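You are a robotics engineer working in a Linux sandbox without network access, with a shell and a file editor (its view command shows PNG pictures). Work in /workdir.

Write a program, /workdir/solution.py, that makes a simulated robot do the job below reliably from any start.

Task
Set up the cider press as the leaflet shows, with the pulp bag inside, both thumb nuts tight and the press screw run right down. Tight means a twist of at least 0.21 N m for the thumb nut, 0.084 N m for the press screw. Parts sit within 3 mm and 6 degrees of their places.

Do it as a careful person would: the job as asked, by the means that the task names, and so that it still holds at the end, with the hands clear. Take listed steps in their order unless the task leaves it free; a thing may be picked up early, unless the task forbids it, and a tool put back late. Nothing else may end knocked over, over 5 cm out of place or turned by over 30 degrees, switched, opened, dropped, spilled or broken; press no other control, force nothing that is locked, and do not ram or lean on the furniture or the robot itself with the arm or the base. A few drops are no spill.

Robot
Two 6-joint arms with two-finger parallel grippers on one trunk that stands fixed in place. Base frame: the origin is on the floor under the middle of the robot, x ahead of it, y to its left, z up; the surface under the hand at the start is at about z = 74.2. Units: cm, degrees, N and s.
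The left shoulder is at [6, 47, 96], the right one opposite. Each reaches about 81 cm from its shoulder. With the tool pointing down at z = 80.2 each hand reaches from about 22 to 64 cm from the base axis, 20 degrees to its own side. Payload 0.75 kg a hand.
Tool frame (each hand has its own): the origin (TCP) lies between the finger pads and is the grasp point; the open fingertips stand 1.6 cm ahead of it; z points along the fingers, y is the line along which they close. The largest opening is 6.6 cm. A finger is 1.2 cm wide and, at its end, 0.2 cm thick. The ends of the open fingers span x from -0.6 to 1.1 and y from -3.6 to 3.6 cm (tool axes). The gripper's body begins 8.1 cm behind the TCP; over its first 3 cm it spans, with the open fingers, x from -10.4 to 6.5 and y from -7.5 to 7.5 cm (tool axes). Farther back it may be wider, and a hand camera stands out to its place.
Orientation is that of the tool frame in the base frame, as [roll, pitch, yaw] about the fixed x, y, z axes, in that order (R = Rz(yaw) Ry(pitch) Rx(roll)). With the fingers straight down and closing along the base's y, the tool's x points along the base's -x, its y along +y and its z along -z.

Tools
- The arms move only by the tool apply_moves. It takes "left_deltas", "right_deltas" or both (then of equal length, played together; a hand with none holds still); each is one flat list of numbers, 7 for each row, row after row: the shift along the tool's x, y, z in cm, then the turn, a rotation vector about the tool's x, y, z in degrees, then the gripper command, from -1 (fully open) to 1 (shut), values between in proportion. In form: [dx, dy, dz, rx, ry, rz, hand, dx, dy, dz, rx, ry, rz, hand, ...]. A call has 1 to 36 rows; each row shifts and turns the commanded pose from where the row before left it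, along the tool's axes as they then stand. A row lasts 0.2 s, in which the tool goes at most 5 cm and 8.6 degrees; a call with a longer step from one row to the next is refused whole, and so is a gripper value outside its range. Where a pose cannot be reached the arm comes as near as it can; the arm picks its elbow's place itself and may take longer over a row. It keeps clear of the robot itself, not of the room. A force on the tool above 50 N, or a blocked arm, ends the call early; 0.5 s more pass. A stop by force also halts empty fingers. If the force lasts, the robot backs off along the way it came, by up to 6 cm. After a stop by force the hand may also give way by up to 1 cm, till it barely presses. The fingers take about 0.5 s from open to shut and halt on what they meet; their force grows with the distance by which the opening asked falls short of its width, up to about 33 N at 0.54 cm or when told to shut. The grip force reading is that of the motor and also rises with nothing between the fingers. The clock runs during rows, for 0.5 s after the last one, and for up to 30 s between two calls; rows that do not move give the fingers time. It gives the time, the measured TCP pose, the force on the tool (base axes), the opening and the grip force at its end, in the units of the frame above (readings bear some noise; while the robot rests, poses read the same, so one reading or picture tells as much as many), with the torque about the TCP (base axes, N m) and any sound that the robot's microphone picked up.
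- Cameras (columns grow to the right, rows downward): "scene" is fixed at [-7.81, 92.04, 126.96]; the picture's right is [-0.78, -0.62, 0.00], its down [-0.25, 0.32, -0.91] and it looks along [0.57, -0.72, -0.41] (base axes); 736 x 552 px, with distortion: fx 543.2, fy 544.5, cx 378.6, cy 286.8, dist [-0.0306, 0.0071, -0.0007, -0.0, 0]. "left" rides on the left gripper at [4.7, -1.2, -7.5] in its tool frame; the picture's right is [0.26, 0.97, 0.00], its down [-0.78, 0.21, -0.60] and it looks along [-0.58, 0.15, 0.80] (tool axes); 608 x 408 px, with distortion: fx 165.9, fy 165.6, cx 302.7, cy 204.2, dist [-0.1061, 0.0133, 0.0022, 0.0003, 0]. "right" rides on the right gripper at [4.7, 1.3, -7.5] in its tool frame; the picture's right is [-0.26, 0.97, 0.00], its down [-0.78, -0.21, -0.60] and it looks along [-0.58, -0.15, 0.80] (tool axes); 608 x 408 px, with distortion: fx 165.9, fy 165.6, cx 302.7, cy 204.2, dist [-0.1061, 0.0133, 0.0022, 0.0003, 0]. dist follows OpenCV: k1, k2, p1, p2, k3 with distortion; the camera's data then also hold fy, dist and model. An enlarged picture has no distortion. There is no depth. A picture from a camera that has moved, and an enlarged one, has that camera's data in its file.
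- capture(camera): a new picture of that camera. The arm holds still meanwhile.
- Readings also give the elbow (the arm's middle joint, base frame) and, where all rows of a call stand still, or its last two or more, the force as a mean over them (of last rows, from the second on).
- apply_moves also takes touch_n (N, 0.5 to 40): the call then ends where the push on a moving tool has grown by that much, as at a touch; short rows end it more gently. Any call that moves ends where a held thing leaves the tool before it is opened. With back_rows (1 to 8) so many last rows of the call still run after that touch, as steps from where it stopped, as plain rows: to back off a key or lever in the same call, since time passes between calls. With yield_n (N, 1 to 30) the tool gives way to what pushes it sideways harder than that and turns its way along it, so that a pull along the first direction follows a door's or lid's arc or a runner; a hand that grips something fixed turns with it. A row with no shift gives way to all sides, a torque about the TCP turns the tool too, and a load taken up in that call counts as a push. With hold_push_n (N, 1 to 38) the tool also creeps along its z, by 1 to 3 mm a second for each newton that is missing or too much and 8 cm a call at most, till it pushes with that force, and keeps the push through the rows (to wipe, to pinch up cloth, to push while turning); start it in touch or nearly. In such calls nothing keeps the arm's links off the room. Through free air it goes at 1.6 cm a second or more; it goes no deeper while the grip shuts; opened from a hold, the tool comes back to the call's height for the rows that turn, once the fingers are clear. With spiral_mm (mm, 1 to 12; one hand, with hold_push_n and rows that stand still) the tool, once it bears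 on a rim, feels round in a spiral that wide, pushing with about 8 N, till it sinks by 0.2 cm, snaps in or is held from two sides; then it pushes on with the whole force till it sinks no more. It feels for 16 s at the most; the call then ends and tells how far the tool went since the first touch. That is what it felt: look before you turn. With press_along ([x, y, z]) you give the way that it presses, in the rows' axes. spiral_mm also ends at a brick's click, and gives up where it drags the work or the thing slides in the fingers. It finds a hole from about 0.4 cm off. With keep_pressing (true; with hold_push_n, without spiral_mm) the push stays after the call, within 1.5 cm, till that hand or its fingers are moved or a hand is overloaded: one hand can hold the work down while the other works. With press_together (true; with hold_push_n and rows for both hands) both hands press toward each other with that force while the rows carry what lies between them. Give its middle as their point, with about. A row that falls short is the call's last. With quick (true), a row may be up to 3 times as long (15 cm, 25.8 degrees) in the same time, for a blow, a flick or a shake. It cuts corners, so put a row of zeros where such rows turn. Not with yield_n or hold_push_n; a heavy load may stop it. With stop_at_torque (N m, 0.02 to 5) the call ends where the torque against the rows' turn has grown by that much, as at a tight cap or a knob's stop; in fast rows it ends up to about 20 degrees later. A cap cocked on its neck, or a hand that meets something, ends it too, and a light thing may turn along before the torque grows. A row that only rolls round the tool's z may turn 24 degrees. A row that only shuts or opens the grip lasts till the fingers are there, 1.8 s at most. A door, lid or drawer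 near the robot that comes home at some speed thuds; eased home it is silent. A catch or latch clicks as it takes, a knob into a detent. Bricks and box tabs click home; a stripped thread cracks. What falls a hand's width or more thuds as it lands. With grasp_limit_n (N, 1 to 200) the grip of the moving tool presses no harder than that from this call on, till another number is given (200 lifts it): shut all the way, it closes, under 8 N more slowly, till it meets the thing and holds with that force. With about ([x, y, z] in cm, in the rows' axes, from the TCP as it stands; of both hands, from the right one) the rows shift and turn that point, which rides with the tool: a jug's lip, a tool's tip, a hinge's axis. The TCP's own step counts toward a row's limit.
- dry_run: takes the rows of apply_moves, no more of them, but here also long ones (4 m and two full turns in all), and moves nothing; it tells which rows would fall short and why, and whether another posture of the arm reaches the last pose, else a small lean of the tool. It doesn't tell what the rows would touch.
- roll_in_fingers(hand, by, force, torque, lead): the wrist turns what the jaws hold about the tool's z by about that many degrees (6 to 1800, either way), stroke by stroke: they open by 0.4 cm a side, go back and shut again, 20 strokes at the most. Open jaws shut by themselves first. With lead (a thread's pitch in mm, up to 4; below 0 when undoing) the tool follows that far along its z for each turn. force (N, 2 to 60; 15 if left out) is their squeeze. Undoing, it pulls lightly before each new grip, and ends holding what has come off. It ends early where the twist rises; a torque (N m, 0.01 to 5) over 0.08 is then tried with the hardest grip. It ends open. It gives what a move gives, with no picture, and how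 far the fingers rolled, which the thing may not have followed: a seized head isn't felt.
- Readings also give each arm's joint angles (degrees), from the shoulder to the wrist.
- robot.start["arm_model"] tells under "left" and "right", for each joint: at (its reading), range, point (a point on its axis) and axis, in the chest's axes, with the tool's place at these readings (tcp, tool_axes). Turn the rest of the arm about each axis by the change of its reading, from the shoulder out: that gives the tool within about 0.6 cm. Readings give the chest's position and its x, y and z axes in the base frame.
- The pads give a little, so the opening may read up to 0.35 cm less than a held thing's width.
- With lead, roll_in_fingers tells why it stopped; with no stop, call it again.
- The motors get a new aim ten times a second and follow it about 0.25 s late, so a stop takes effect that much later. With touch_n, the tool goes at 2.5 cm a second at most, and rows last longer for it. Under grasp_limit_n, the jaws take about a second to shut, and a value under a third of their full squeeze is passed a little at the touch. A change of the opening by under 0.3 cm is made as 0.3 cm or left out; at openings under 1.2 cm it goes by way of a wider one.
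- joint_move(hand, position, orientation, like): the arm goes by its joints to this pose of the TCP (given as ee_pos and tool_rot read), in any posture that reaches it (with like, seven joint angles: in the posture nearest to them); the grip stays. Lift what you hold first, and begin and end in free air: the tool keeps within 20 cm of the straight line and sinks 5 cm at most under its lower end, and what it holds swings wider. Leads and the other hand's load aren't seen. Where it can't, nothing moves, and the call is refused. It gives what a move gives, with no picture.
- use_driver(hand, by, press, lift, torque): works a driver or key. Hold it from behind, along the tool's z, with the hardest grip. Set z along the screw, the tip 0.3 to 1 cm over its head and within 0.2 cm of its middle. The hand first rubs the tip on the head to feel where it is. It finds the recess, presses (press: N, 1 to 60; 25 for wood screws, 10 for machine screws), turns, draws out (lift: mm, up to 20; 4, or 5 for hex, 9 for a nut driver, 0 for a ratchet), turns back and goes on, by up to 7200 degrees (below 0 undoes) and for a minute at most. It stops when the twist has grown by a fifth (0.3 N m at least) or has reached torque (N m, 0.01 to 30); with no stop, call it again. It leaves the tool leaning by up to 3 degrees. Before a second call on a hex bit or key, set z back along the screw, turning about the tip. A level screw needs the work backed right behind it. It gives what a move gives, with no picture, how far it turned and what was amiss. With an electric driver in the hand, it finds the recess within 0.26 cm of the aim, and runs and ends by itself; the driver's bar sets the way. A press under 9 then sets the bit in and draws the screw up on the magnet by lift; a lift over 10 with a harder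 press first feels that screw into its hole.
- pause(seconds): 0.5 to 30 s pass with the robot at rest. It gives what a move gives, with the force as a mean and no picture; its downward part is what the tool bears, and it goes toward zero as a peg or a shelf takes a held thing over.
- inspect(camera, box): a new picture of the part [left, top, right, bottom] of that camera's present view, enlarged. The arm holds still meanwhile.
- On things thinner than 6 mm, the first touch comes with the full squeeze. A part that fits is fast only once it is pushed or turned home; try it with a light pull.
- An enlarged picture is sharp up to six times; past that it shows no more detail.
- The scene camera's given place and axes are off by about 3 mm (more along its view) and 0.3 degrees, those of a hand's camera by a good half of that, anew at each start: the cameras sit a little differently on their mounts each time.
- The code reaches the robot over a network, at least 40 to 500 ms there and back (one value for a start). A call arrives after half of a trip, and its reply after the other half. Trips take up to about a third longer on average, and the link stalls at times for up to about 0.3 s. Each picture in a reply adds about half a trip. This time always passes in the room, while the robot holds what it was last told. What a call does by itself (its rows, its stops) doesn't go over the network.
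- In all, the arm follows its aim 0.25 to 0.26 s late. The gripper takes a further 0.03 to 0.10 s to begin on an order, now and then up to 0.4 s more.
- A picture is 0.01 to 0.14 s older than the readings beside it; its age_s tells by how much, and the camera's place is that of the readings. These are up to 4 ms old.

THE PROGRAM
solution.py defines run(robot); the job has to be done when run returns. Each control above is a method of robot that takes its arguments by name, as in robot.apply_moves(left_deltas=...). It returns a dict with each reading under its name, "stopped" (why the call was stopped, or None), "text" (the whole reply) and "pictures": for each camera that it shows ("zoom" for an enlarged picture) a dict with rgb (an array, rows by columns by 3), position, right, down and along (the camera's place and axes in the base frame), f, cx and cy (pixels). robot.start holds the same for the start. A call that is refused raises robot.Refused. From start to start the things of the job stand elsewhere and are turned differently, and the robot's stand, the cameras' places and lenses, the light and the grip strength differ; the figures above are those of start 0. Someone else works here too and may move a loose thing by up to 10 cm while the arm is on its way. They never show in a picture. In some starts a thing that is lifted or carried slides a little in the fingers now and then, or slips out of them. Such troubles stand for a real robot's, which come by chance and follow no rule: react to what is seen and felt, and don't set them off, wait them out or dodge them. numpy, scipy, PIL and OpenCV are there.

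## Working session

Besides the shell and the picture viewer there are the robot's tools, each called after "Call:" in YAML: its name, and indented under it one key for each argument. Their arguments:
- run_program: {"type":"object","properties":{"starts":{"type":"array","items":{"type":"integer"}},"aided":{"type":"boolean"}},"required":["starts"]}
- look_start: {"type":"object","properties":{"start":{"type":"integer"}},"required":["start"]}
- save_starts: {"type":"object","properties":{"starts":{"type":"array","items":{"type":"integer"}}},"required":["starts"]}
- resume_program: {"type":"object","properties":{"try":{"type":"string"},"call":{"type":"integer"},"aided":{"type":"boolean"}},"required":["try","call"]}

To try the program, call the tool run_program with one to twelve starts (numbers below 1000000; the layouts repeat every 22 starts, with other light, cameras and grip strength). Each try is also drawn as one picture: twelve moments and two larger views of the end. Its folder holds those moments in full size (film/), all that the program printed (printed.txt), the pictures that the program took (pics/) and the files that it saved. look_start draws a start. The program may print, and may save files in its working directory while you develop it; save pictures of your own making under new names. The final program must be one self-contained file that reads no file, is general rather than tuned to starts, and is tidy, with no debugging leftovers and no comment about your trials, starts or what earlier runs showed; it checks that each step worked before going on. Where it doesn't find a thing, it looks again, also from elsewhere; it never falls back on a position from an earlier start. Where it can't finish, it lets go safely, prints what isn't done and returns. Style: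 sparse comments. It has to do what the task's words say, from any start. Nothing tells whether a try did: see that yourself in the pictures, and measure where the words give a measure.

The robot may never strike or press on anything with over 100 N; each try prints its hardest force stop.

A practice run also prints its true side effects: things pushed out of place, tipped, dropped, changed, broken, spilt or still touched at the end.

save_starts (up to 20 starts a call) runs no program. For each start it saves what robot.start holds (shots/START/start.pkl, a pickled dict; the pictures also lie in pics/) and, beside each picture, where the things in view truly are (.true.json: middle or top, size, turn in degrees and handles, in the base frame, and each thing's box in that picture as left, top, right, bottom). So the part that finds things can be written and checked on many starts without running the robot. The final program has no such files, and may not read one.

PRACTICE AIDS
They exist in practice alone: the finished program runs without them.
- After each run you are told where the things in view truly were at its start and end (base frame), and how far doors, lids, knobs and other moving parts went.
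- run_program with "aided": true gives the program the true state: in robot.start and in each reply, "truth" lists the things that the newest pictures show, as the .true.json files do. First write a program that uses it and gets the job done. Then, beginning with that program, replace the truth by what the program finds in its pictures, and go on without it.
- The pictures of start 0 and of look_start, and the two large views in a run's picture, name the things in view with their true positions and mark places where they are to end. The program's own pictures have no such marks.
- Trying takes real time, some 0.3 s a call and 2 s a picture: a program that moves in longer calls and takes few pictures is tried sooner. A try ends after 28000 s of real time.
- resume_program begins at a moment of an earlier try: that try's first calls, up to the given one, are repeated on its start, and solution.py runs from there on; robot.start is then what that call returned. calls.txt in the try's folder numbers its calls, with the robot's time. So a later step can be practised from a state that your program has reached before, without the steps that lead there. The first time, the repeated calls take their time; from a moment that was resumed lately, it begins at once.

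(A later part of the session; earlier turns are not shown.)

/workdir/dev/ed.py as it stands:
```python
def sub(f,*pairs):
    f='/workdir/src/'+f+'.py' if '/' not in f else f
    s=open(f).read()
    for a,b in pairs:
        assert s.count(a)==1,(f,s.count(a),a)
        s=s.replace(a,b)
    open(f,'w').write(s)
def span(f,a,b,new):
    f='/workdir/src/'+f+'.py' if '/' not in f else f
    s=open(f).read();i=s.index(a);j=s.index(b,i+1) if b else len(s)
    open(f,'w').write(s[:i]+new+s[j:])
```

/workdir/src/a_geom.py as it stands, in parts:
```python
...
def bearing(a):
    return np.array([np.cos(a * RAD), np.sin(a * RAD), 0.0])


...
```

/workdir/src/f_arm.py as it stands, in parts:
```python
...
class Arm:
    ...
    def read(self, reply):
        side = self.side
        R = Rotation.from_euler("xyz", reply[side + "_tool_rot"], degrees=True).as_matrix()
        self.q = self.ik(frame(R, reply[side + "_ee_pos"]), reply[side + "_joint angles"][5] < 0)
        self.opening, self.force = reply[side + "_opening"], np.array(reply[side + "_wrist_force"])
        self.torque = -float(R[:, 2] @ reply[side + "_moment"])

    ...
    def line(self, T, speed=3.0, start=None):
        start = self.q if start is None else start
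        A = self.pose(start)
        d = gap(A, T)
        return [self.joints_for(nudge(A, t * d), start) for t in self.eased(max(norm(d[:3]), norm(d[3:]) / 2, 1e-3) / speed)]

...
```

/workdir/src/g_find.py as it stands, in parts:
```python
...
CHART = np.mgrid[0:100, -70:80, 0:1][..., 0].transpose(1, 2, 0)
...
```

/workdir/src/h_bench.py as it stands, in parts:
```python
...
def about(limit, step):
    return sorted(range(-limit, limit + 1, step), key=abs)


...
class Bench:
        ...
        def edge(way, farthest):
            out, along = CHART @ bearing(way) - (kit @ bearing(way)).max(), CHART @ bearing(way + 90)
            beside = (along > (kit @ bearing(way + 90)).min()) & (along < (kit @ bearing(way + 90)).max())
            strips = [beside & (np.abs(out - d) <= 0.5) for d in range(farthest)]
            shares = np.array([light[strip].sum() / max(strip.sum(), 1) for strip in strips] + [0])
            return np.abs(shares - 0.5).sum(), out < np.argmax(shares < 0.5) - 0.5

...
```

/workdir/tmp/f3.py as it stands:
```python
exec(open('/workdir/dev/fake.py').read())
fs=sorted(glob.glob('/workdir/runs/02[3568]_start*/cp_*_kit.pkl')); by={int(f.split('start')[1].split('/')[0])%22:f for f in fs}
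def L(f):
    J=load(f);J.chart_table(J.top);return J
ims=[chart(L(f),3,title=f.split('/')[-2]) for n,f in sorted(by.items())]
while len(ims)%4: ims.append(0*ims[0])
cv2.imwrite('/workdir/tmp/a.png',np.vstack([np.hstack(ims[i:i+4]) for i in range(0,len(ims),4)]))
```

```bash
cd /workdir; cat src/h_bench.py
```

```text
# ---------------------------------------------------------------- moving, looking and handling

ON_TABLE = np.array([0.7, 0.7, 0.2, 0.4, 0.4, 4.0])
IN_HAND = np.array([0.15, 0.06, 0.15, 1.0, 1.5, 1.0])
ANYHOW = np.array([0.5, 0.5, 0.4, 7.0, 7.0, 7.0])
NUDGED = np.array([0.5, 0.5, 0.03, 0.05, 0.05, 2.0])
JOGGED = np.array([0.08, 0.08, 0.05, 0.03, 0.03, 0.4])
SEATED = np.array([0.08, 0.08, 0.08, 0.4, 0.4, 1.0])
ASKEW = np.array([0.25, 0.25, 0.3, 2.5, 2.5, 0.0])


def downward(p, tilt=0.0, way=0.0):
    return frame(rz(way) @ turn([0, 180 - tilt, 0]), p)


def about(limit, step):
    return sorted(range(-limit, limit + 1, step), key=abs)


def distances(P):
    chart = np.ones((100, 150), np.uint8)
    chart[cells(P)] = 0
    return cv2.distanceTransform(chart, cv2.DIST_L2, 5)


def right_of(y):
    return CHART[CHART[..., 1] < y]


class Bench:
    def __init__(self, robot):
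        self.belief = belief = Belief(74.2)
        self.left, self.right = Arm(robot, belief, "left"), Arm(robot, belief, "right")
        self.base = Part(belief, "base", base_solids(), 4.4, 180)
        self.rack = Part(belief, "rack", rack_solids(), 2.0, 180)
        self.staves = [Part(belief, "stave", stave_solids(), STAVE_LENGTH, 180, two_ended=True) for _ in SLOTS]
        self.hoop = Part(belief, "hoop", hoop_solids(), HOOP_HEIGHT)
        self.bag = Part(belief, "bag", bag_solids(), 9.6, heavy=True)
        self.plate = Part(belief, "plate", plate_solids(), 0.8)
        self.beam = Part(belief, "beam", beam_solids(), BEAM_HEIGHT, 180)
        self.nuts = [Part(belief, "nut", nut_solids(), NUT_HEIGHT, two_ended=True) for _ in range(2)]
        self.screw = Part(belief, "screw", screw_solids(), 1.3, 180)
        self.holder = Part(belief, "holder", holder_solids(), 3.73, 90)
        self.top, self.back, self.surveys, self.bound, self.shunned = None, np.inf, 0, {}, []

    table = property(lambda self: self.belief.table)
    scale = property(lambda self: self.belief.scale)

    def other(self, arm):
        return self.left if arm is self.right else self.right

    def place(self, seat):
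        return self.base.pose() @ self.base.sized(seat)

    def aboard(self, carrier):
        return [part for part in self.belief.known if part.parent is carrier]

    def clearance(self, arm, T, ignore=(), opening=None, sweep=(0,)):
        P, forearm = (np.concatenate([points + d for d in sweep]) for points in (at(T, arm.shape(opening)), arm.forearm(T)))
        things = [part for part in self.belief.known if part.parent is not arm] + [self.other(arm)]
        (x, y, z), P = P.T, np.r_[P, forearm[forearm[:, 2] < self.table + 26]]
        leaflet = np.maximum(self.back + 0.55 * (z - self.table) - x, 14 - y) + 1
        deck, shoulders = np.maximum(x - 18.2, z - 83.4), np.hypot(x - 6, np.abs(y) - 47) - 8
        return min(np.min([z - self.table + 0.55, x - 3, leaflet, deck, shoulders]),
                   *(thing.distance(P) for thing in things if thing not in ignore))

    def merit(self, arm, T, ignore=(), opening=None):
        """0 for a pose with room to come and go, falling below -10 for one that is out of reach or touches something."""
        q = arm.joints_for(T)
        spare = arm.room(q)
        if spare < 0:
            return spare - 100
        clear = self.clearance(arm, T, ignore, opening, (0, 3 * UP, 8 * UP, -5 * T[:3, 2]))
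        return 20 * min(clear - 0.5, 0) + min(clear - 2, 0) + min(spare - 20, 0) / 10 - abs(q[5]) / 150

    def way_up(self, arm, T):
        """The step, a centimetre high, by which the hand best rises from T."""
        def clear(way):
            return min(self.clearance(arm, T, sweep=[k * way for k in (3, 6, 9, 13)]), 2.5) - norm(flat(way))

        return UP if clear(UP) > 2 else max([UP, *(UP + circle(0.4, 8))], key=clear)

    def routes(self, arm, ends, like):
        """Ways up, across and down: first the direct ones, from the lowest on, then those that swerve."""
        (start, _, _), (T, _, _) = ends
        low, high = sorted((start[2, 3], T[2, 3]))
        for aside in (None, *circle(8, 6)):
            for level in (*np.arange(low, high - 3, 7), *(high + np.array([0, 4, 8, 12, 17, 23]))):
                A, B = (arm.within(moved(E, (level - E[2, 3]) * up)) if level > E[2, 3] else E for E, _, up in ends)
                path = [arm.q] + (arm.line(A) if norm(A[:3, 3] - start[:3, 3]) > 0.5 else [])
                q = arm.joints_for(B, like)
                if aside is not None:
                    middle = (path[-1] + q) / 2
                    path += arm.arc(arm.joints_for(arm.within(moved(arm.pose(middle), aside)), middle), path[-1])
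                path += arm.arc(q, path[-1])
                path += arm.line(T, start=q) if norm(B[:3, 3] - T[:3, 3]) > 0.5 else []
                if all(np.abs(a - b).max() < 30 or a[4] * b[4] < 0 for a, b in zip(path, path[1:])):
                    yield 0.01 * max(level - high, 0) + 0.3 * (aside is not None), path

    def travel(self, arm, T, like=None):
        """Goes to T by the lowest way that keeps clear of everything."""
        ends = [(E, self.clearance(arm, E), self.way_up(arm, E)) for E in (arm.pose(), T)]
        best = (-0.85, None)
        for cost, path in self.routes(arm, ends, arm.joints_for(T, like)) if ends[1][1] > 0 else ():
            rooms = [arm.room(q, wrist=-90) for q in path]
            worst = min(0, min(rooms) - min(0.4, rooms[0], rooms[-1]))
            for pose in map(arm.pose, path[1:]):
                if worst - cost <= best[0]:
                    break
                wanted = min(3.0, *(0.8 * clear - 0.2 + norm((pose - E)[:3, 3] * [0.35, 0.35, 0.1]) for E, clear, _ in ends))
                worst = min(worst, (self.clearance(arm, pose) - wanted) / max(wanted, 0.5))
            best = max(best, (worst - cost, path), key=lambda choice: choice[0])
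            if worst >= 0 and best[1] is path or cost >= 0.3 > -best[0]:
                break
        if best[1] is None:
            raise Trouble(f"no clear way for the {arm.side} arm")
        if best[0] < -0.3: log("tight way", best[0])
        if arm.follow(best[1][1:]):
            raise Trouble(f"the {arm.side} arm was stopped")

    def park(self, arm, aside=35):
        T = downward([26, aside * np.sign(arm.shoulder[1]), self.table + 34], 0, -90 * (aside < 35))
        if arm.off(T) > 3:
            self.travel(arm, T)

    def calibrate(self):
        """Finds the base and learns each arm's errors from a round of looks at it."""
        belief, base = self.belief, self.base
        self.park(self.right)
        for arm, side in ((self.left, 1), (self.right, -1)):
            self.travel(arm, downward([36, 3 + 6 * side, 106], 28, -12 * side))
            if not base.known:
                self.find_base(arm)
            spread, views = belief.P.copy(), []
            for distance, tilt, swerve, roll in ((42, 30, 0, 0), (36, 28, 0, 25), (34, 30, 30, 65), (34, 30, -30, 10),
                                                 (32, 20, -20, -50), (32, 15, 0, -95), (34, 42, 15, -20)):
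                self.travel(arm, arm.lookout(base.point(z=5), distance, tilt, swerve * side, roll * side))
                views.append((arm.picture(at(base.pose(), circle(11, 8, 4)), 12), arm.q))
                belief.best_fit(arm, views[-1][0], [base], arm.offsets, about(8 * (len(views) < 3), 4))
            belief.P, shares = spread, []
            for view, arm.q in views:
                belief.fade(arm.flex, 0.4, arm.FLEX)
                shares.append(belief.observe(arm, view, [base])[base])
            if np.median(shares) < 0.6:
                raise Trouble("the base does not show clearly")
            self.park(arm)

    def find_base(self, arm):
        for _ in range(3):
            sight = Sight(arm, arm.picture())
            score, T = sight.candidates(self.base, BENCH, 1)[0]
            if score > 0.7:
                self.base.put(None, T, [3, 3, 0.01, 0.05, 0.05, 6])
                if self.belief.best_fit(arm, sight.view, [self.base], self.base.slot, range(0, 180, 12))[self.base] > 0.6:
                    return
            self.base.known = False
            self.travel(arm, moved(arm.pose(), [0, 14 if arm.pose()[1, 3] < 12 else -26, 0]))
        raise Trouble("the base is not to be seen")

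    def survey(self):
        """Wide pictures of the whole table, each time from other places."""
        sights, jog = [], 4 * bool(self.surveys) * bearing(130 * self.surveys)
        self.surveys += 1
        for arm, side in ((self.right, -1), (self.left, 1)):
            self.park(self.other(arm))
            for x, y, tilt in ((32, 10, 8), (50, 16, 38), (52, 36, 38), (31, 40, 6)):
                self.travel(arm, arm.within(downward(jog + [x, y * side, self.table + 31], tilt)))
                sights.append(Sight(arm, arm.picture()))
        return sights

    def scout(self, point):
        """The arm that is to look at this point, with the other one out of its way."""
        arm = self.left if point[1] > -6 else self.right
        if self.other(arm).pose()[1, 3] * np.sign(arm.shoulder[1]) > -28:
            self.park(self.other(arm))
        return arm

    def viewpoint(self, arm, part):
        middle = part.body().mean(0)
        size = np.linalg.norm(part.body() - middle, axis=1).max()
        poses = [arm.lookout(middle, 17 + 1.2 * size + back, tilt, swerve)
                 for back in (0, 6, 12) for tilt, swerve in ((12, 0), (22, 50), (22, -50))]
        seen = [np.mean(first_hit(self.belief.placed(arm)[:-2], at(T, arm.lens[:3, 3]), part.body() - at(T, arm.lens[:3, 3]))[2]
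                        == self.belief.known.index(part)) for T in poses]
        merits = [self.merit(arm, T) + 4 * share - 0.1 * k for k, (T, share) in enumerate(zip(poses, seen))]
        return poses[int(np.argmax(merits))]

    def confirm(self, arm, part, T):
        """Looks closely at where the part seems to lie, and keeps it there if it does."""
        belief = self.belief
        self.lay(part, T)
        viewpoint, part.known = self.viewpoint(arm, part), False
        if self.merit(arm, viewpoint) < -8:
            return False
        self.travel(arm, viewpoint)
        x, P, part.known = belief.x.copy(), belief.P.copy(), True
        view = arm.picture(part.body(), 16)
        turns = about(90, 6) if part is self.base else about(8 * (part.period > 0), 4)
        share = belief.best_fit(arm, view, [part], part.slot, turns)[part]
        view.T = arm.camera()
        groups = [[part], self.aboard(part) * (part is self.rack)]
        likeness = min(Sight(arm, view).likeness(arm, parts) for parts in groups if parts)
        log("confirm", part.name, part.point(), share, likeness)
        if share < 0.45 or share + 2 * min(likeness, 0.25) < 1 or self.mistaken(part):
            belief.x, belief.P, part.known = x, P, False
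        return part.known

    def mistaken(self, part):
        """Whether the part has been put where another of its kind is."""
        return any(other.name == part.name and other is not part and norm((other.body() - part.body()).mean(0)) < 0.9
                   for other in self.belief.known)

    def lay(self, part, T):
        """Takes the part to lie at T on the table."""
        if part is self.screw or not part.resting(T):
            part.put(None, T, ANYHOW)
        else:
            part.put(None, T, ON_TABLE * [1, 1, 1, 1, 1, part.period > 0 or abs(T[2, 2]) < 0.9])

    def pick_out(self, part, sights):
        """Tries the likeliest places for the part in the sights."""
        found = sorted((c for sight in sights for c in sight.candidates(part, BENCH)), key=lambda c: -c[0])
        tried = []
        for score, T in found:
            on_table = self.top[cells(T[:3, 3] + circle(np.ptp(part.points[:, 0]) / 2 + 4, 24))].mean() > 0.4
            if score > 0.6 and on_table and len(tried) < 7 and all(norm(T[:3, 3] - p) > 2.5 for p in tried):
                tried.append(T[:3, 3])
                log("candidate", part.name, score)
                if self.confirm(self.scout(T[:3, 3]), part, T):
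                    return True
        return False

    def trial(self, arm, part, T, sights):
        """Fits the part to all the sights from T on; gives the shares of its edges and colours that agree."""
        belief, q, results = self.belief, arm.q, []
        self.lay(part, T)
        for sight in sights + sights[:1]:
            arm.q = sight.q
            belief.fade(arm.flex, 0.5, arm.FLEX)
            share = belief.observe(arm, sight.view, [part], 0.35)[part]
            results.append((share, sight.likeness(arm, [part, *self.aboard(part)])))
        arm.q = q
        log("trial", part.name, part.body().mean(0), part.pose()[2, :3], np.round(results, 2).T.tolist())
        return np.mean(sorted(results[1:])[-3:], 0)

    def identify(self, arm, part, sights, middle, hints=()):
        """Puts the part at the pose near this point that agrees best with the sights, if any does."""
        belief, zone = self.belief, middle[:2] + [[-20, -20], [20, 20]]
        haze = part not in (self.base, self.rack) and Silhouettes(part, sights, self.top, zone, middle[2] - self.table + 17, 0.5)
        poses = [moved(T, -self.table * UP) for T in hints] + (haze.guesses() if haze else [])
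        if part not in self.staves:
            poses += [sight.candidates(part, zone, 1)[0][1] for sight in sights]
        x, P = belief.x, belief.P
        best = (-np.inf, x, P, part.parent, part.start, False)
        for k, T in enumerate(poses):
            belief.x, belief.P = x.copy(), P.copy()
            share, likeness = self.trial(arm, part, T, sights)
            fill, hinted = haze and haze.score(part.local()), k < len(hints)
            upright = part.pose()[2, 2]
            score = 2 * share + 0.5 * likeness + 0.5 * max(fill, 0) + 0.15 * hinted + 0.25 * (upright > 0.9)
            log("score", score, fill)
            plain = share > 0.8 or share > 0.45 and likeness > 0.25 and (hinted or fill >= 0)
            if plain and score > best[0] and not (part.heavy and upright < -0.3 or self.mistaken(part)):
                best = (score, belief.x, belief.P, None, part.start, True)
        _, belief.x, belief.P, part.parent, part.start, part.known = best
        log("search", part.name, best[0], part.body().mean(0), part.pose()[2, :3])

    def search(self, part, middle, hints=(), final=False):
        """Looks from several sides for the part near this point; tells whether it is found."""
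        arm, sights = self.scout(middle), []
        if not arm.load():
            arm.grip = -1.0
        for tilt, swerve in ((8, 0), (32, 75), (38, 0), (32, -75)):
            poses = [arm.lookout(middle, distance, tilt, swerve, -0.6 * swerve) for distance in (32, 38, 44)]
            T = next((T for T in poses if self.clearance(arm, T) > 3 and arm.spare(T) > 3), None)
            if T is not None:
                self.travel(arm, T)
                sights.append(Sight(arm, arm.picture(middle + circle(16, 8))))
        if sights:
            self.identify(arm, part, sights, middle, hints)
        if part.known and not final and norm(flat(part.body().mean(0) - middle)) > 9:
            part.known = False
            return self.search(part, part.body().mean(0), [part.pose()], True)
        return part.known

    def hunt(self, part, sights):
        """Looks for the part wherever these sights of the whole table suggest; tells whether it is found."""
        if part not in self.staves and self.pick_out(part, sights):
            return True
        tried = []
        for T in Silhouettes(part, sights, self.top, BENCH, 9, 0.7).guesses() if part not in (self.base, self.rack) else ():
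            middle = flat(part.body(T).mean(0)) + (self.table + 2) * UP
            if len(tried) < 3 and all(norm(middle - p) > 8 for p in tried):
                tried.append(middle)
                if self.search(part, middle):
                    return True
        return False

    def find_again(self, part, hints=()):
        """Looks for a part that is not where it was: around that place and on top of the press, then all over the table."""
        hints = [part.pose(), *hints, *map(self.place, self.bound.get(part, ()))]
        places, top = [flat(part.body().mean(0)) + (self.table + 2) * UP], self.base.point(z=POST_TOP)
        if norm(flat(places[0] - top)) < 20 and part is not self.base:
            places.insert(int(part.parent is not self.base or part.point()[2] < self.table + 10), top)
        if not (any(self.search(part, place, hints) for place in places) or self.hunt(part, self.survey())):
            raise Trouble(f"the {part.name} is not to be found")

    def find_kit(self):
        sights = self.survey()
        self.top = np.uint8(cv2.blur(np.float32(sum(sight.table_votes(CHART + self.table * UP) for sight in sights)), (3, 3)) > 0)
        for stave, slot in zip(self.staves, SLOTS):
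            stave.put(self.rack, stave.sized(slot), [0.08, 0.08, 0.05, 1.0, 1.0, 1.5])
        for part in (self.beam, self.plate, self.hoop, self.rack, self.bag, *self.nuts, self.screw, self.holder):
            if not part.known and self.hunt(part, sights):
                for sight in sights:
                    sight.cover([(p.solids, p.pose(), self.scale) for p in (part, *self.aboard(part))])
            if not part.known and part is not self.holder:
                raise Trouble(f"the {part.name} is not to be found")
        self.chart_table(self.top)
        self.park(self.right)

    def chart_table(self, light):
        """Charts the free table: light, within straight edges about the kit, and short of the leaflet behind it."""
        def edge(way, farthest):
            out, along = CHART @ bearing(way) - (kit @ bearing(way)).max(), CHART @ bearing(way + 90)
            beside = (along > (kit @ bearing(way + 90)).min()) & (along < (kit @ bearing(way + 90)).max())
            strips = [beside & (np.abs(out - d) <= 0.5) for d in range(farthest)]
            shares = np.array([light[strip].sum() / max(strip.sum(), 1) for strip in strips] + [0])
            return np.abs(shares - 0.5).sum(), out < np.argmax(shares < 0.5) - 0.5

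        kit = np.concatenate([part.body() for part in self.belief.known])
        outline = cv2.convexHull(np.int32(np.transpose(cells(kit)[::-1])))
        cv2.fillConvexPoly(light, outline, 1)
        front = max(range(168, 193), key=lambda way: edge(way, 12)[0])
        light &= edge(front, 8)[1] & edge(front - 90, 25)[1] & edge(front + 90, 25)[1]
        self.back = max(part.body()[:, 0].max() for part in (self.hoop, self.bag, self.plate)) + 2
        light[int(self.back):, 84:] = 0
        pieces = cv2.connectedComponents(cv2.morphologyEx(cv2.fillConvexPoly(light, outline, 1), cv2.MORPH_OPEN, np.ones((7, 7))))[1]
        self.top = cv2.fillConvexPoly(np.uint8(pieces == pieces[cells(self.base.point())]), outline, 1)

    def inland(self):
        """A chart of how far it is to the edge of the free table."""
        return cv2.distanceTransform(self.top, cv2.DIST_L2, 5)
```

```bash
cd /workdir; cat dev/fake.py; cat tmp/t3.py; cat dev/off.py; cat dev/ed.py; grep -n "CHART\|def cells" src/a_geom.py src/g_find.py src/i_hands.py src/j_job.py
```

```text
"""Kinematic stand-in for the robot: catches planning faults offline."""
exec(open('/workdir/dev/off.py').read())
import types
class Fake:
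    is_robot=True
    def __init__(s):s.t=0;s.n=0;s.worst=(9,'')
    def bind(s,J):
        s.J=J;s.cmd={a.side:a.fk(a.command) for a in J.belief.arms};s.q={a.side:a.q.copy() for a in J.belief.arms};s.op={a.side:a.opening for a in J.belief.arms}
    def reply(s):
        r=dict(stopped=None,text='',time=s.t);Rec.t=s.t;Rec.n=s.n
        for a in s.J.belief.arms:
            T=a.fk(s.q[a.side]);r[a.side+'_ee_pos']=T[:3,3];r[a.side+'_joint angles']=np.insert(s.q[a.side],2,0);r[a.side+'_tool_rot']=Rotation.from_matrix(T[:3,:3]).as_euler('xyz',degrees=True)
            r[a.side+'_opening']=s.op[a.side];r[a.side+'_wrist_force']=[0,0,0];r[a.side+'_moment']=[0,0,0]
        return r
    def apply_moves(s,**k):
        s.n+=1;s.t+=.8
        for a in s.J.belief.arms:
            rows=np.reshape(k.get(a.side+'_deltas',[]),(-1,7));assert len(rows)<=36
            for r in rows:
                assert norm(r[:3])<=5 and (norm(r[3:6])<=8.6 or norm(r[3:5])==0 and abs(r[5])<=24),r
                s.t+=.2;s.cmd[a.side]=s.cmd[a.side]@frame(turn(r[3:6]),r[:3]);c=min((a.ik(s.cmd[a.side],f) for f in (0,1)),key=lambda c:norm(c-s.q[a.side]))-a.SAG
                s.q[a.side]=np.clip(s.q[a.side],c-a.PLAY,c+a.PLAY)
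                assert a.room(c)>-13,('joint limit',a.side,c)
                if r[6]<1:s.op[a.side]=3.3*(1-r[6])
                elif not a.load():
                    f=sys._getframe(1)
                    while f and 'width' not in f.f_locals:f=f.f_back
                    s.op[a.side]=f.f_locals['width']*s.J.scale-.2 if f else 1.33
        return s.reply()
    def roll_in_fingers(s,**k):
        s.n+=1;s.t+=10;r=s.reply();r['text']='twist reached';return r
    def joint_move(s,hand,position,orientation,like):
        a=getattr(s.J,hand);s.n+=1;s.t+=2;s.flips=getattr(s,'flips',0)+1
        s.cmd[hand]=frame(Rotation.from_euler('xyz',orientation,degrees=True).as_matrix(),position);s.q[hand]=a.ik(s.cmd[hand],like[5]<0)-a.SAG;return s.reply()
    def pause(s,**k):return s.reply()
def picture(arm,points=None,margin=0):arm.robot.t+=.3;arm.robot.n+=1;return arm.wide
Arm.picture=picture
Belief.observe=lambda s,arm,view,parts,needed=.4:dict.fromkeys(parts,.9)
Arm.follow=_fol
Sight.__init__=lambda *a:None;Sight.likeness=lambda *a:.6
LOG=[]
def log(*a):
    LOG.append(a)
    if a[0]=='tight way':print(Rec.stage,sys._getframe(2).f_code.co_name,why2(sys._getframe(1).f_locals))
def kit(n):
    f=[x for x in sorted(glob.glob(f'/workdir/runs/*_start{n}/cp_*_kit.pkl')) if '021_start1/' not in x]
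    if not f:return None
    F=Fake();J=load(f[-1],F);J.__class__=Job;F.bind(J)
    if not hasattr(J,'back'):J.chart_table(J.top)
    for p in J.belief.parts:p.heavy=p.name=='bag'
    for a in J.belief.arms:a.senses=np.ones(6)
    if not hasattr(J,'failures'):
        J.failures,J.friction,J.surveys=dict.fromkeys(J.staves,0),.03,1
        for p in J.belief.parts:
            p.two_ended=p.name in('stave','nut');p.solids=globals()[p.name+'_solids']();p.points=cloud(p.solids)
            if p.name in('stave','screw'):p.period=180
            if p.name=='stave':p.level=STAVE_LENGTH
    J.hoop.solids=hoop_solids();J.bound={};J.shunned=[];J.chart_table(J.top)
    for a in J.belief.arms:
        if a.limits[0,1]>174:a.limits=a.limits+np.outer([2,0,2,2,2,2],[1,-1])
    return J,F
def chart(J,k=4,extra=(),title=''):
    im=cv2.resize(np.dstack([J.top*70+150]*3).astype(np.uint8),None,fx=k,fy=k,interpolation=cv2.INTER_NEAREST)
    px=lambda P:np.int32((np.asarray(P)[...,1::-1]+[70.5,.5])*k)
    col=dict(base=(0,90,0),rack=(0,50,100),stave=(0,150,220),hoop=(120,120,120),bag=(0,200,200),plate=(60,140,0),beam=(0,0,220),nut=(0,120,255),screw=(200,0,200),holder=(0,0,90))
    for p in J.belief.parts:
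        if p.known:
            for s in p.solids:cv2.fillConvexPoly(im,cv2.convexHull(px(at(p.pose(),at(s.T,s.points)*J.scale))),col[p.name])
    for T in extra:
        for s in J.base.solids[2:6:3]:cv2.polylines(im,[cv2.convexHull(px(at(T,at(s.T,s.points)*J.scale)))],True,(255,0,0),1)
    for a in J.belief.arms:cv2.circle(im,tuple(px(a.shoulder).tolist()),51*k,(255,120,0),1)
    im=np.ascontiguousarray(im[10*k:85*k,15*k:145*k][::-1,::-1]);cv2.putText(im,title,(5,20),0,.7,(0,0,0),2);return im
exec(open('/workdir/dev/fake.py').read())
import traceback
_r=Arm.roll
def roll(s,to,step=23.5,**o):_r(s,to,step,**o);s.cnt=getattr(s,'cnt',0)+bool(o);return bool(o) and s.cnt%3==0
Arm.roll=roll
for n in map(int,sys.argv[1:]):
    J,F=kit(n);LOG.clear();t0=time.time()
    J.tighten=lambda t:True;_rp=F.reply;F.reply=lambda:{**_rp(),"left_wrist_force":[0,0,-60]}
    for name,(_,f,*a) in list(zip(NAMES,J.steps()))[2:]:
        Rec.stage=name
        try:f(*a)
        except Trouble as e:print('TROUBLE',name,e,[x.name for x in traceback.extract_tb(e.__traceback__)][1:],why(e));break
        if name=='tow':cv2.imwrite(f'/workdir/tmp/c{n:02d}.png',chart(J,3,title=str(n)));print(n,'tow t %.0f cpu %.0f'%(F.t,time.time()-t0),[l[1] for l in LOG if l[0]=='grip'])
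    print(n,'t %.0f cpu %.0f flips %d'%(F.t,time.time()-t0,getattr(F,'flips',0)),' '.join('%s%s%.0f%s'%(l[1][:2],l[2][0].upper(),-l[3],'*'*l[4]) for l in LOG if l[0]=='fetch'),[round(l[1],2) for l in LOG if l[0]=='tight way'],flush=True)
import sys; sys.path.insert(0,'/workdir/dev')
from dbg import *
exec(source()+open('/workdir/dev/harness.py').read())
def sub(f,*pairs):
    f='/workdir/src/'+f+'.py' if '/' not in f else f
    s=open(f).read()
    for a,b in pairs:
        assert s.count(a)==1,(f,s.count(a),a)
        s=s.replace(a,b)
    open(f,'w').write(s)
def span(f,a,b,new):
    f='/workdir/src/'+f+'.py' if '/' not in f else f
    s=open(f).read();i=s.index(a);j=s.index(b,i+1) if b else len(s)
    open(f,'w').write(s[:i]+new+s[j:])
src/g_find.py:12:CHART = np.mgrid[0:100, -70:80, 0:1][..., 0].transpose(1, 2, 0)
src/g_find.py:15:def cells(P):
```

```bash
cd /workdir; export OMP_NUM_THREADS=1 OPENBLAS_NUM_THREADS=1; cat > tmp/e30.py <<'E'
exec(open('/workdir/dev/ed.py').read())
span('h_bench.py', '        def edge(way, farthest):', '        kit = np.concatenate', '''        def edge(way, farthest):
            out, along = CHART @ bearing(way) - (kit @ bearing(way)).max(), CHART @ bearing(way + 90)
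            beside = (along > (kit @ bearing(way + 90)).min()) & (along < (kit @ bearing(way + 90)).max())
            gains = [np.sum(light[beside & (out < d)] - 0.6) for d in range(farthest)]
            return max(gains), out < np.argmax(gains)

''')
E
cat dev/ed.py | head -30
```

```text
def sub(f,*pairs):
    f='/workdir/src/'+f+'.py' if '/' not in f else f
    s=open(f).read()
    for a,b in pairs:
        assert s.count(a)==1,(f,s.count(a),a)
        s=s.replace(a,b)
    open(f,'w').write(s)
def span(f,a,b,new):
    f='/workdir/src/'+f+'.py' if '/' not in f else f
    s=open(f).read();i=s.index(a);j=s.index(b,i+1) if b else len(s)
    open(f,'w').write(s[:i]+new+s[j:])
```

```bash
cd /workdir; export OMP_NUM_THREADS=1 OPENBLAS_NUM_THREADS=1; cat > tmp/e30.py <<'E'
exec(open('/workdir/dev/ed.py').read())
span('h_bench', '        def edge(way, farthest):', '        kit = np.concatenate', '''        def edge(way, swing, farthest):
            along, span = CHART @ bearing(way + 90), kit @ bearing(way + 90)
            gain = (light - 0.6) * (along > span.min()) * (along < span.max())
            lines = [(way + a, (kit @ bearing(way + a)).max() + d) for a in about(swing, 1) for d in range(farthest)]
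            way, far = max(lines, key=lambda line: gain[CHART @ bearing(line[0]) < line[1]].sum())
            light[CHART @ bearing(way) >= far] = 0
            return way

''')
sub('h_bench',('''        front = max(range(168, 193), key=lambda way: edge(way, 12)[0])
        light &= edge(front, 8)[1] & edge(front - 90, 25)[1] & edge(front + 90, 25)[1]
''','''        front = edge(180, 12, 9)
        for side in (-90, 90):
            edge(front + side, 0, 26)
'''))
E
python3 tmp/e30.py; time python3 tmp/f3.py
```

```text
real	0m1.102s
user	0m0.999s
sys	0m0.075s
```

View /workdir/tmp/a.png

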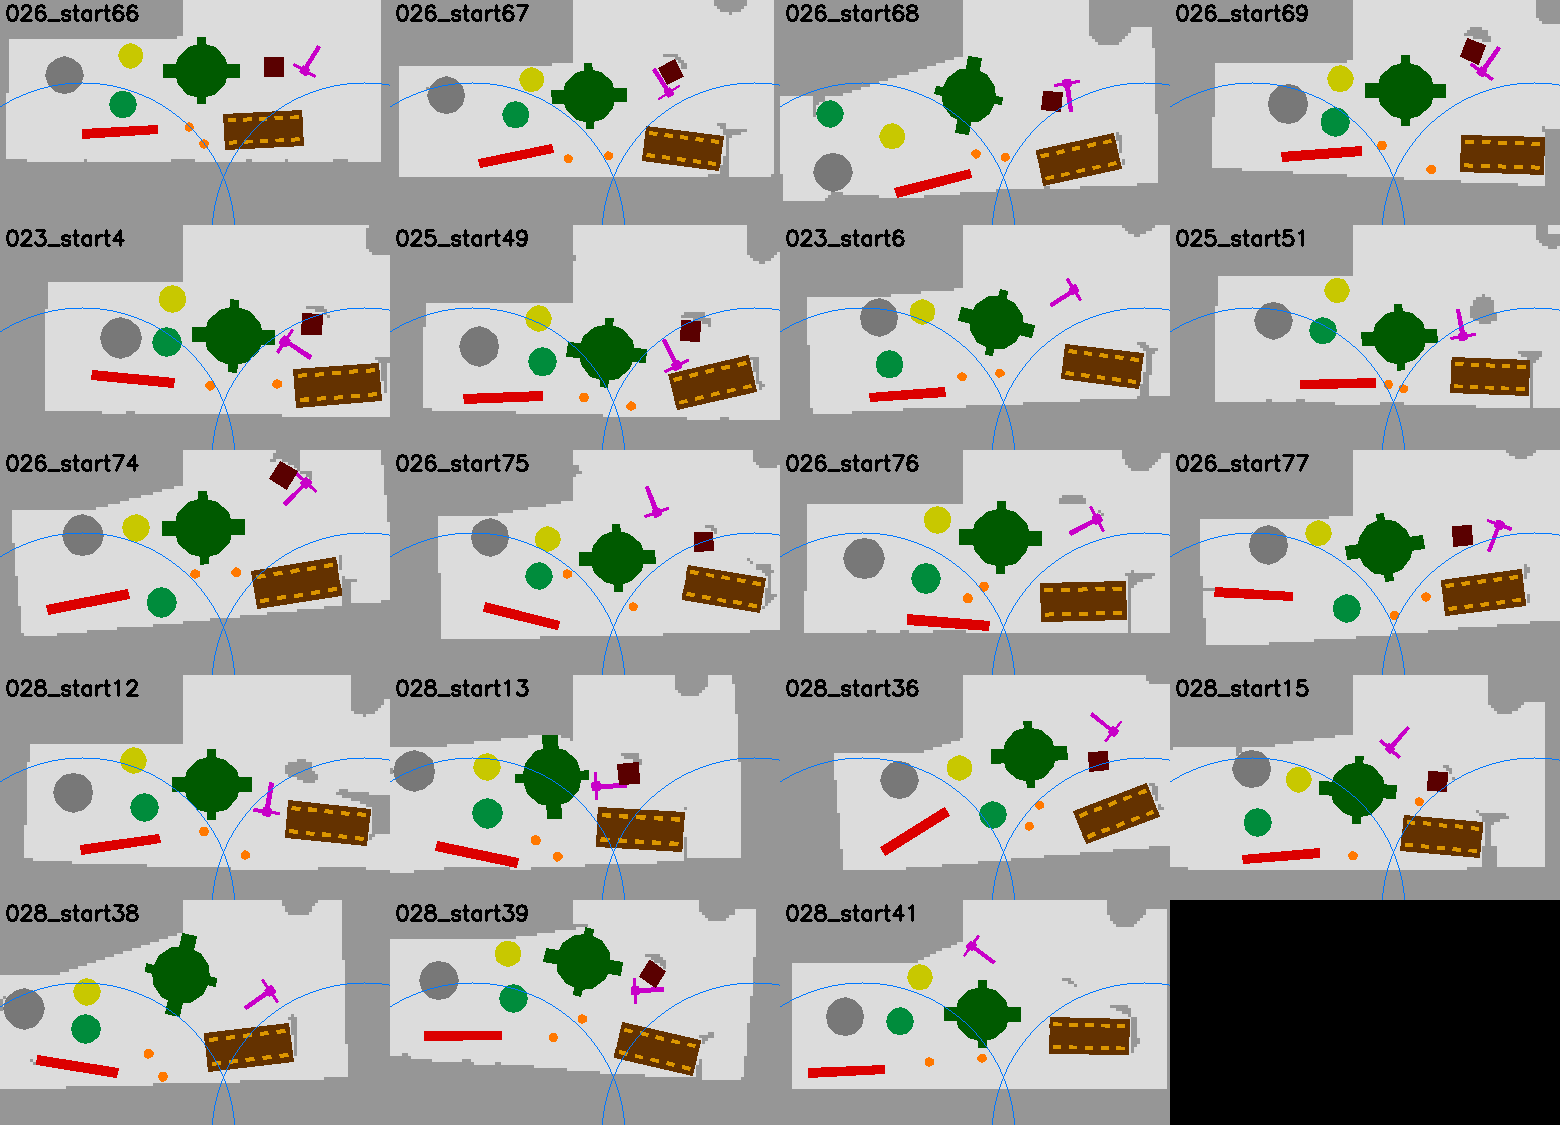

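```bash
cd /workdir; export OMP_NUM_THREADS=1 OPENBLAS_NUM_THREADS=1; (python3 tmp/t3.py 66 67 68 69 4 49 6 51 74 75 > tmp/o1.txt 2>&1 &  python3 tmp/t3.py 76 77 12 13 36 15 38 39 41 > tmp/o2.txt 2>&1; wait); cut -c1-230 tmp/o1.txt tmp/o2.txt
```

```text
66 tow t 158 cpu 6 ['nut', 'nut', 'beam', 'plate']
s9 lower best -0.5; start [44. -2. 89.] rack 2.2/2.2 room 11 [-48.  53.  38. -15.  75.  38.]; end [44. 17. 92.] stave 0.6/0.6 room 40 [-39.  20.  91.  -1.  52. -16.]; mid [44. 17. 96.] stave 0.6/0.6 room 46 minroom 4
66 t 1350 cpu 33 flips 2 stR1 stR1 stR1 stR1 stR1 stR1 stR1 stR1 stL0 stL4 hoL1 baL0 plL0 beL2 nuL1 nuL2 scR9* scR2 [np.float64(-0.48)]
67 tow t 140 cpu 6 ['nut', 'nut', 'beam']
67 t 1371 cpu 32 flips 6 stR0 stR0 stR0 stR0 stR0 stR1 stR1 stR1 stR1 stR1 hoL1 baL0 plL0 beL2 nuL1 nuL1 scR1 []
68 tow t 181 cpu 9 ['nut', 'nut', 'bag', 'nut']
s9 lower best -0.3; start [ 35.   2. 103.] arm 8.2/8.2 room 32 [-55.  27.  59.  -8.  82.  26.]; end [39. 27. 92.] stave 0.6/0.6 room 53 [-24.  10. 107. -18.  65.  93.]; mid [39. 27. 93.] stave 0.6/0.6 room 56 minroom 32
68 t 1406 cpu 36 flips 2 stR0 stR0 stR0 stR0 stR0 stR1 stR0 stR1 stR1 stR1 hoL1 baL0 plL0 beR3 nuL1 nuL3 scR3 [np.float64(-0.31)]
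69 tow t 176 cpu 7 ['nut', 'nut', 'beam', 'plate']
s9 lower best -0.3; start [ 35.   3. 105.] base 2.2/2.2 room 32 [-54.  24.  59.  -6.  82.  27.]; end [31.  7. 93.] stave 0.6/0.6 room 47 [-63.  18.  91.  13.  59. -49.]; mid [31.  7. 97.] stave 0.6/0.6 room 53 minroom 32
Traceback (most recent call last):
  File "/workdir/tmp/t3.py", line 11, in <module>
    try:f(*a)
        ~^^^^
  File "<string>", line 2277, in mount
  File "<string>", line 2035, in fetch
  File "<string>", line 2014, in shift_part
  File "<string>", line 1864, in set_down
  File "<string>", line 1515, in find_again
  File "<string>", line 1515, in <genexpr>
  File "<string>", line 1490, in search
  File "<string>", line 2560, in _identify
  File "<string>", line 1459, in identify
  File "<string>", line 1157, in __init__
  File "<string>", line 1077, in odds
AttributeError: 'Sight' object has no attribute 'view'
76 tow t 166 cpu 6 ['nut', 'nut', 'beam', 'plate']
s9 lower best -0.4; start [ 35.   2. 102.] base 1.9/1.9 room 32 [-54.  28.  59.  -6.  79.  26.]; end [37. 11. 92.] stave 0.6/0.6 room 42 [-51.  18.  94.   7.  54. -28.]; mid [37. 11. 92.] stave 0.6/0.6 room 42 minroom 32
76 t 1400 cpu 32 flips 4 stR0 stR0 stR0 stR0 stR0 stR0 stR0 stR0 stR0 stR0 hoL1 baL0 plL0 beL2 nuL2 nuL1 scR2 [np.float64(-0.38)]
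77 tow t 143 cpu 6 ['nut', 'nut', 'plate']
77 t 1381 cpu 34 flips 4 stR0 stR0 stR0 stR0 stR0 stR0 stR0 stR0 stR0 stR0 hoL1 baL0 plL0 beL2 nuL1 nuL1 scR2 []
12 tow t 131 cpu 7 ['nut', 'nut', 'plate']
s9 lower best -0.3; start [ 30.  -4. 102.] base 3.7/3.7 room 23 [-62.  33.  50.  -6.  81.  14.]; end [35.  7. 92.] stave 0.6/0.6 room 40 [-54.  21.  90.   0.  52.  -8.]; mid [35.  7. 92.] stave 0.6/0.6 room 40 minroom 10
12 t 1373 cpu 35 flips 4 stR0 stR0 stR0 stR0 stR0 stR0 stR0 stR0 stR0 stR0 hoL1 baL0 plL0 beL3 nuL2 nuL1 scR2 [np.float64(-0.33)]
13 tow t 139 cpu 7 ['nut', 'nut', 'nut']
s4 lower best -0.5; start [29. -9. 91.] rack 2.0/2.0 room 21 [-65.  46.  48.  -8.  74.  35.]; end [38. 22. 94.] stave 0.6/0.6 room 36 [ -42.   21.   86.    9.   86. -137.]; mid [38. 22. 94.] stave 0.6/0.6 room 36 minroom 10
s7 lower best -0.5; start [37. -3. 91.] rack 2.0/2.0 room 23 [-54.  45.  50. -11.  75.  46.]; end [47. 17. 94.] stave 0.6/0.6 room 31 [-31.  37.  59. -13.  93. 128.]; mid [47. 17. 94.] stave 0.6/0.6 room 31 minroom 10
13 t 1233 cpu 31 flips 2 stR0 stR0 stR0 stR0 stL0 stR1 stL0 stL0 stL0 stL0 hoL1 baL0 plL0 beL3 nuL1 nuL1 scR4 [np.float64(-0.55), np.float64(-0.51)]
tow lower best -0.8; start [ 41. -11.  80.] base 4.1/4.1 room 11 [-59.  55.  61.  -2.  23.   0.]; end [40. 45. 78.] nut 3.1/2.6 room 16 [ -5.  18. 150.  -7. -28.   0.]; mid [45. 27. 79.] hoop 1.5/1.5 room -0 minroom -3
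36 tow t 249 cpu 13 ['nut', 'nut', 'beam', 'hoop', 'plate', 'bag']
36 t 1515 cpu 41 flips 6 stR2 stR1 stR2 stR1 stR2 stR1 stR1 stR1 stR1 stR1 hoL1 baL0 plL0 beL2 nuL1 nuL1 scR12* scR1 [np.float64(-0.8)]
15 tow t 134 cpu 8 ['nut', 'nut', 'nut']
s6 lower best -0.4; start [ 27. -10.  90.] rack 2.2/2.2 room 16 [-67.  49.  43.  -8.  75.  30.]; end [34. 17. 93.] stave 0.6/0.6 room 52 [ -54.   15.   97.   15.   72. -104.]; mid [34. 17. 93.] stave 0.6/0.6 room 52 minroom 5
15 t 1379 cpu 32 flips 14 stR0 stR0 stR0 stR0 stR0 stR0 stL0 stR0 stL0 stR2 hoL1 baL0 plL1 beL3 nuL1 nuL1 scR3 [np.float64(-0.43)]
38 tow t 152 cpu 7 ['nut', 'nut', 'nut', 'nut']
s1 lower best -0.4; start [ 35.   2. 102.] stave 3.9/3.9 room 33 [-55.  27.  60.  -5.  79.  23.]; end [44. 16. 93.] stave 0.6/0.6 room 24 [-37.  39.  58.  -5.  96. 149.]; mid [44. 16. 99.] stave 0.6/0.6 room 17 minroom 9
s4 lower best -0.8; start [31. -9. 90.] rack 2.1/2.1 room 19 [-64.  48.  46.  -4.  71.  17.]; end [50. 22. 93.] stave 0.6/0.6 room 43 [-24.  27.  80. -12.  66.  59.]; mid [50. 22. 93.] stave 0.6/0.6 room 43 minroom 9
38 t 1256 cpu 31 flips 2 stR0 stR0 stR0 stR0 stL0 stR1 stL0 stL0 stL0 stL0 hoL1 baL0 plL0 beL2 nuL2 nuL1 scR2 [np.float64(-0.39), np.float64(-0.75)]
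39 tow t 104 cpu 3 ['nut', 'nut']
s1 lower best -0.4; start [ 35.   4. 105.] base 3.4/3.4 room 34 [-51.  23.  61. -12.  83.  27.]; end [44. 10. 92.] stave 0.6/0.6 room 11 [-38.  50.  38. -15. 103. 139.]; mid [44. 10. 92.] stave 0.6/0.6 room 11 minroom 11
s6 lower best -0.6; start [32. -9. 90.] rack 2.1/2.1 room 12 [-59.  52.  39. -15.  78.  44.]; end [44. 21. 92.] stave 0.6/0.6 room 44 [-36.  17.  96.   6.  56. -43.]; mid [44. 21. 92.] stave 0.6/0.6 room 44 minroom 9
s9 lower best -0.4; start [ 35.   4. 105.] base 3.3/3.3 room 34 [-51.  23.  61. -12.  83.  27.]; end [39. 14. 92.] stave 0.6/0.6 room 43 [-39.  17.  95. -14.  55.  35.]; mid [39. 14. 93.] stave 0.6/0.6 room 44 minroom 9
39 t 1319 cpu 31 flips 4 stR0 stR0 stR1 stR0 stR0 stR0 stL1 stR2 stL0 stR1 hoL1 baL0 plL0 beL2 nuL1 nuL1 scR2 [np.float64(-0.36), np.float64(-0.57), np.float64(-0.39)]
41 tow t 101 cpu 4 ['nut', 'nut']
s9 lower best -0.3; start [ 30.  -2. 105.] base 7.3/7.3 room 22 [-63.  31.  50.  -5.  85.  15.]; end [35.  9. 92.] stave 0.6/0.6 room 44 [-56.  20.  93.  10.  56. -46.]; mid [35.  9. 92.] stave 0.6/0.6 room 45 minroom 7
41 t 1360 cpu 32 flips 4 stR0 stR0 stR0 stR0 stR0 stR1 stR0 stR1 stR1 stR1 hoL1 baL0 plL0 beL2 nuL1 nuL1 scR126* scR2 [np.float64(-0.33)]
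```

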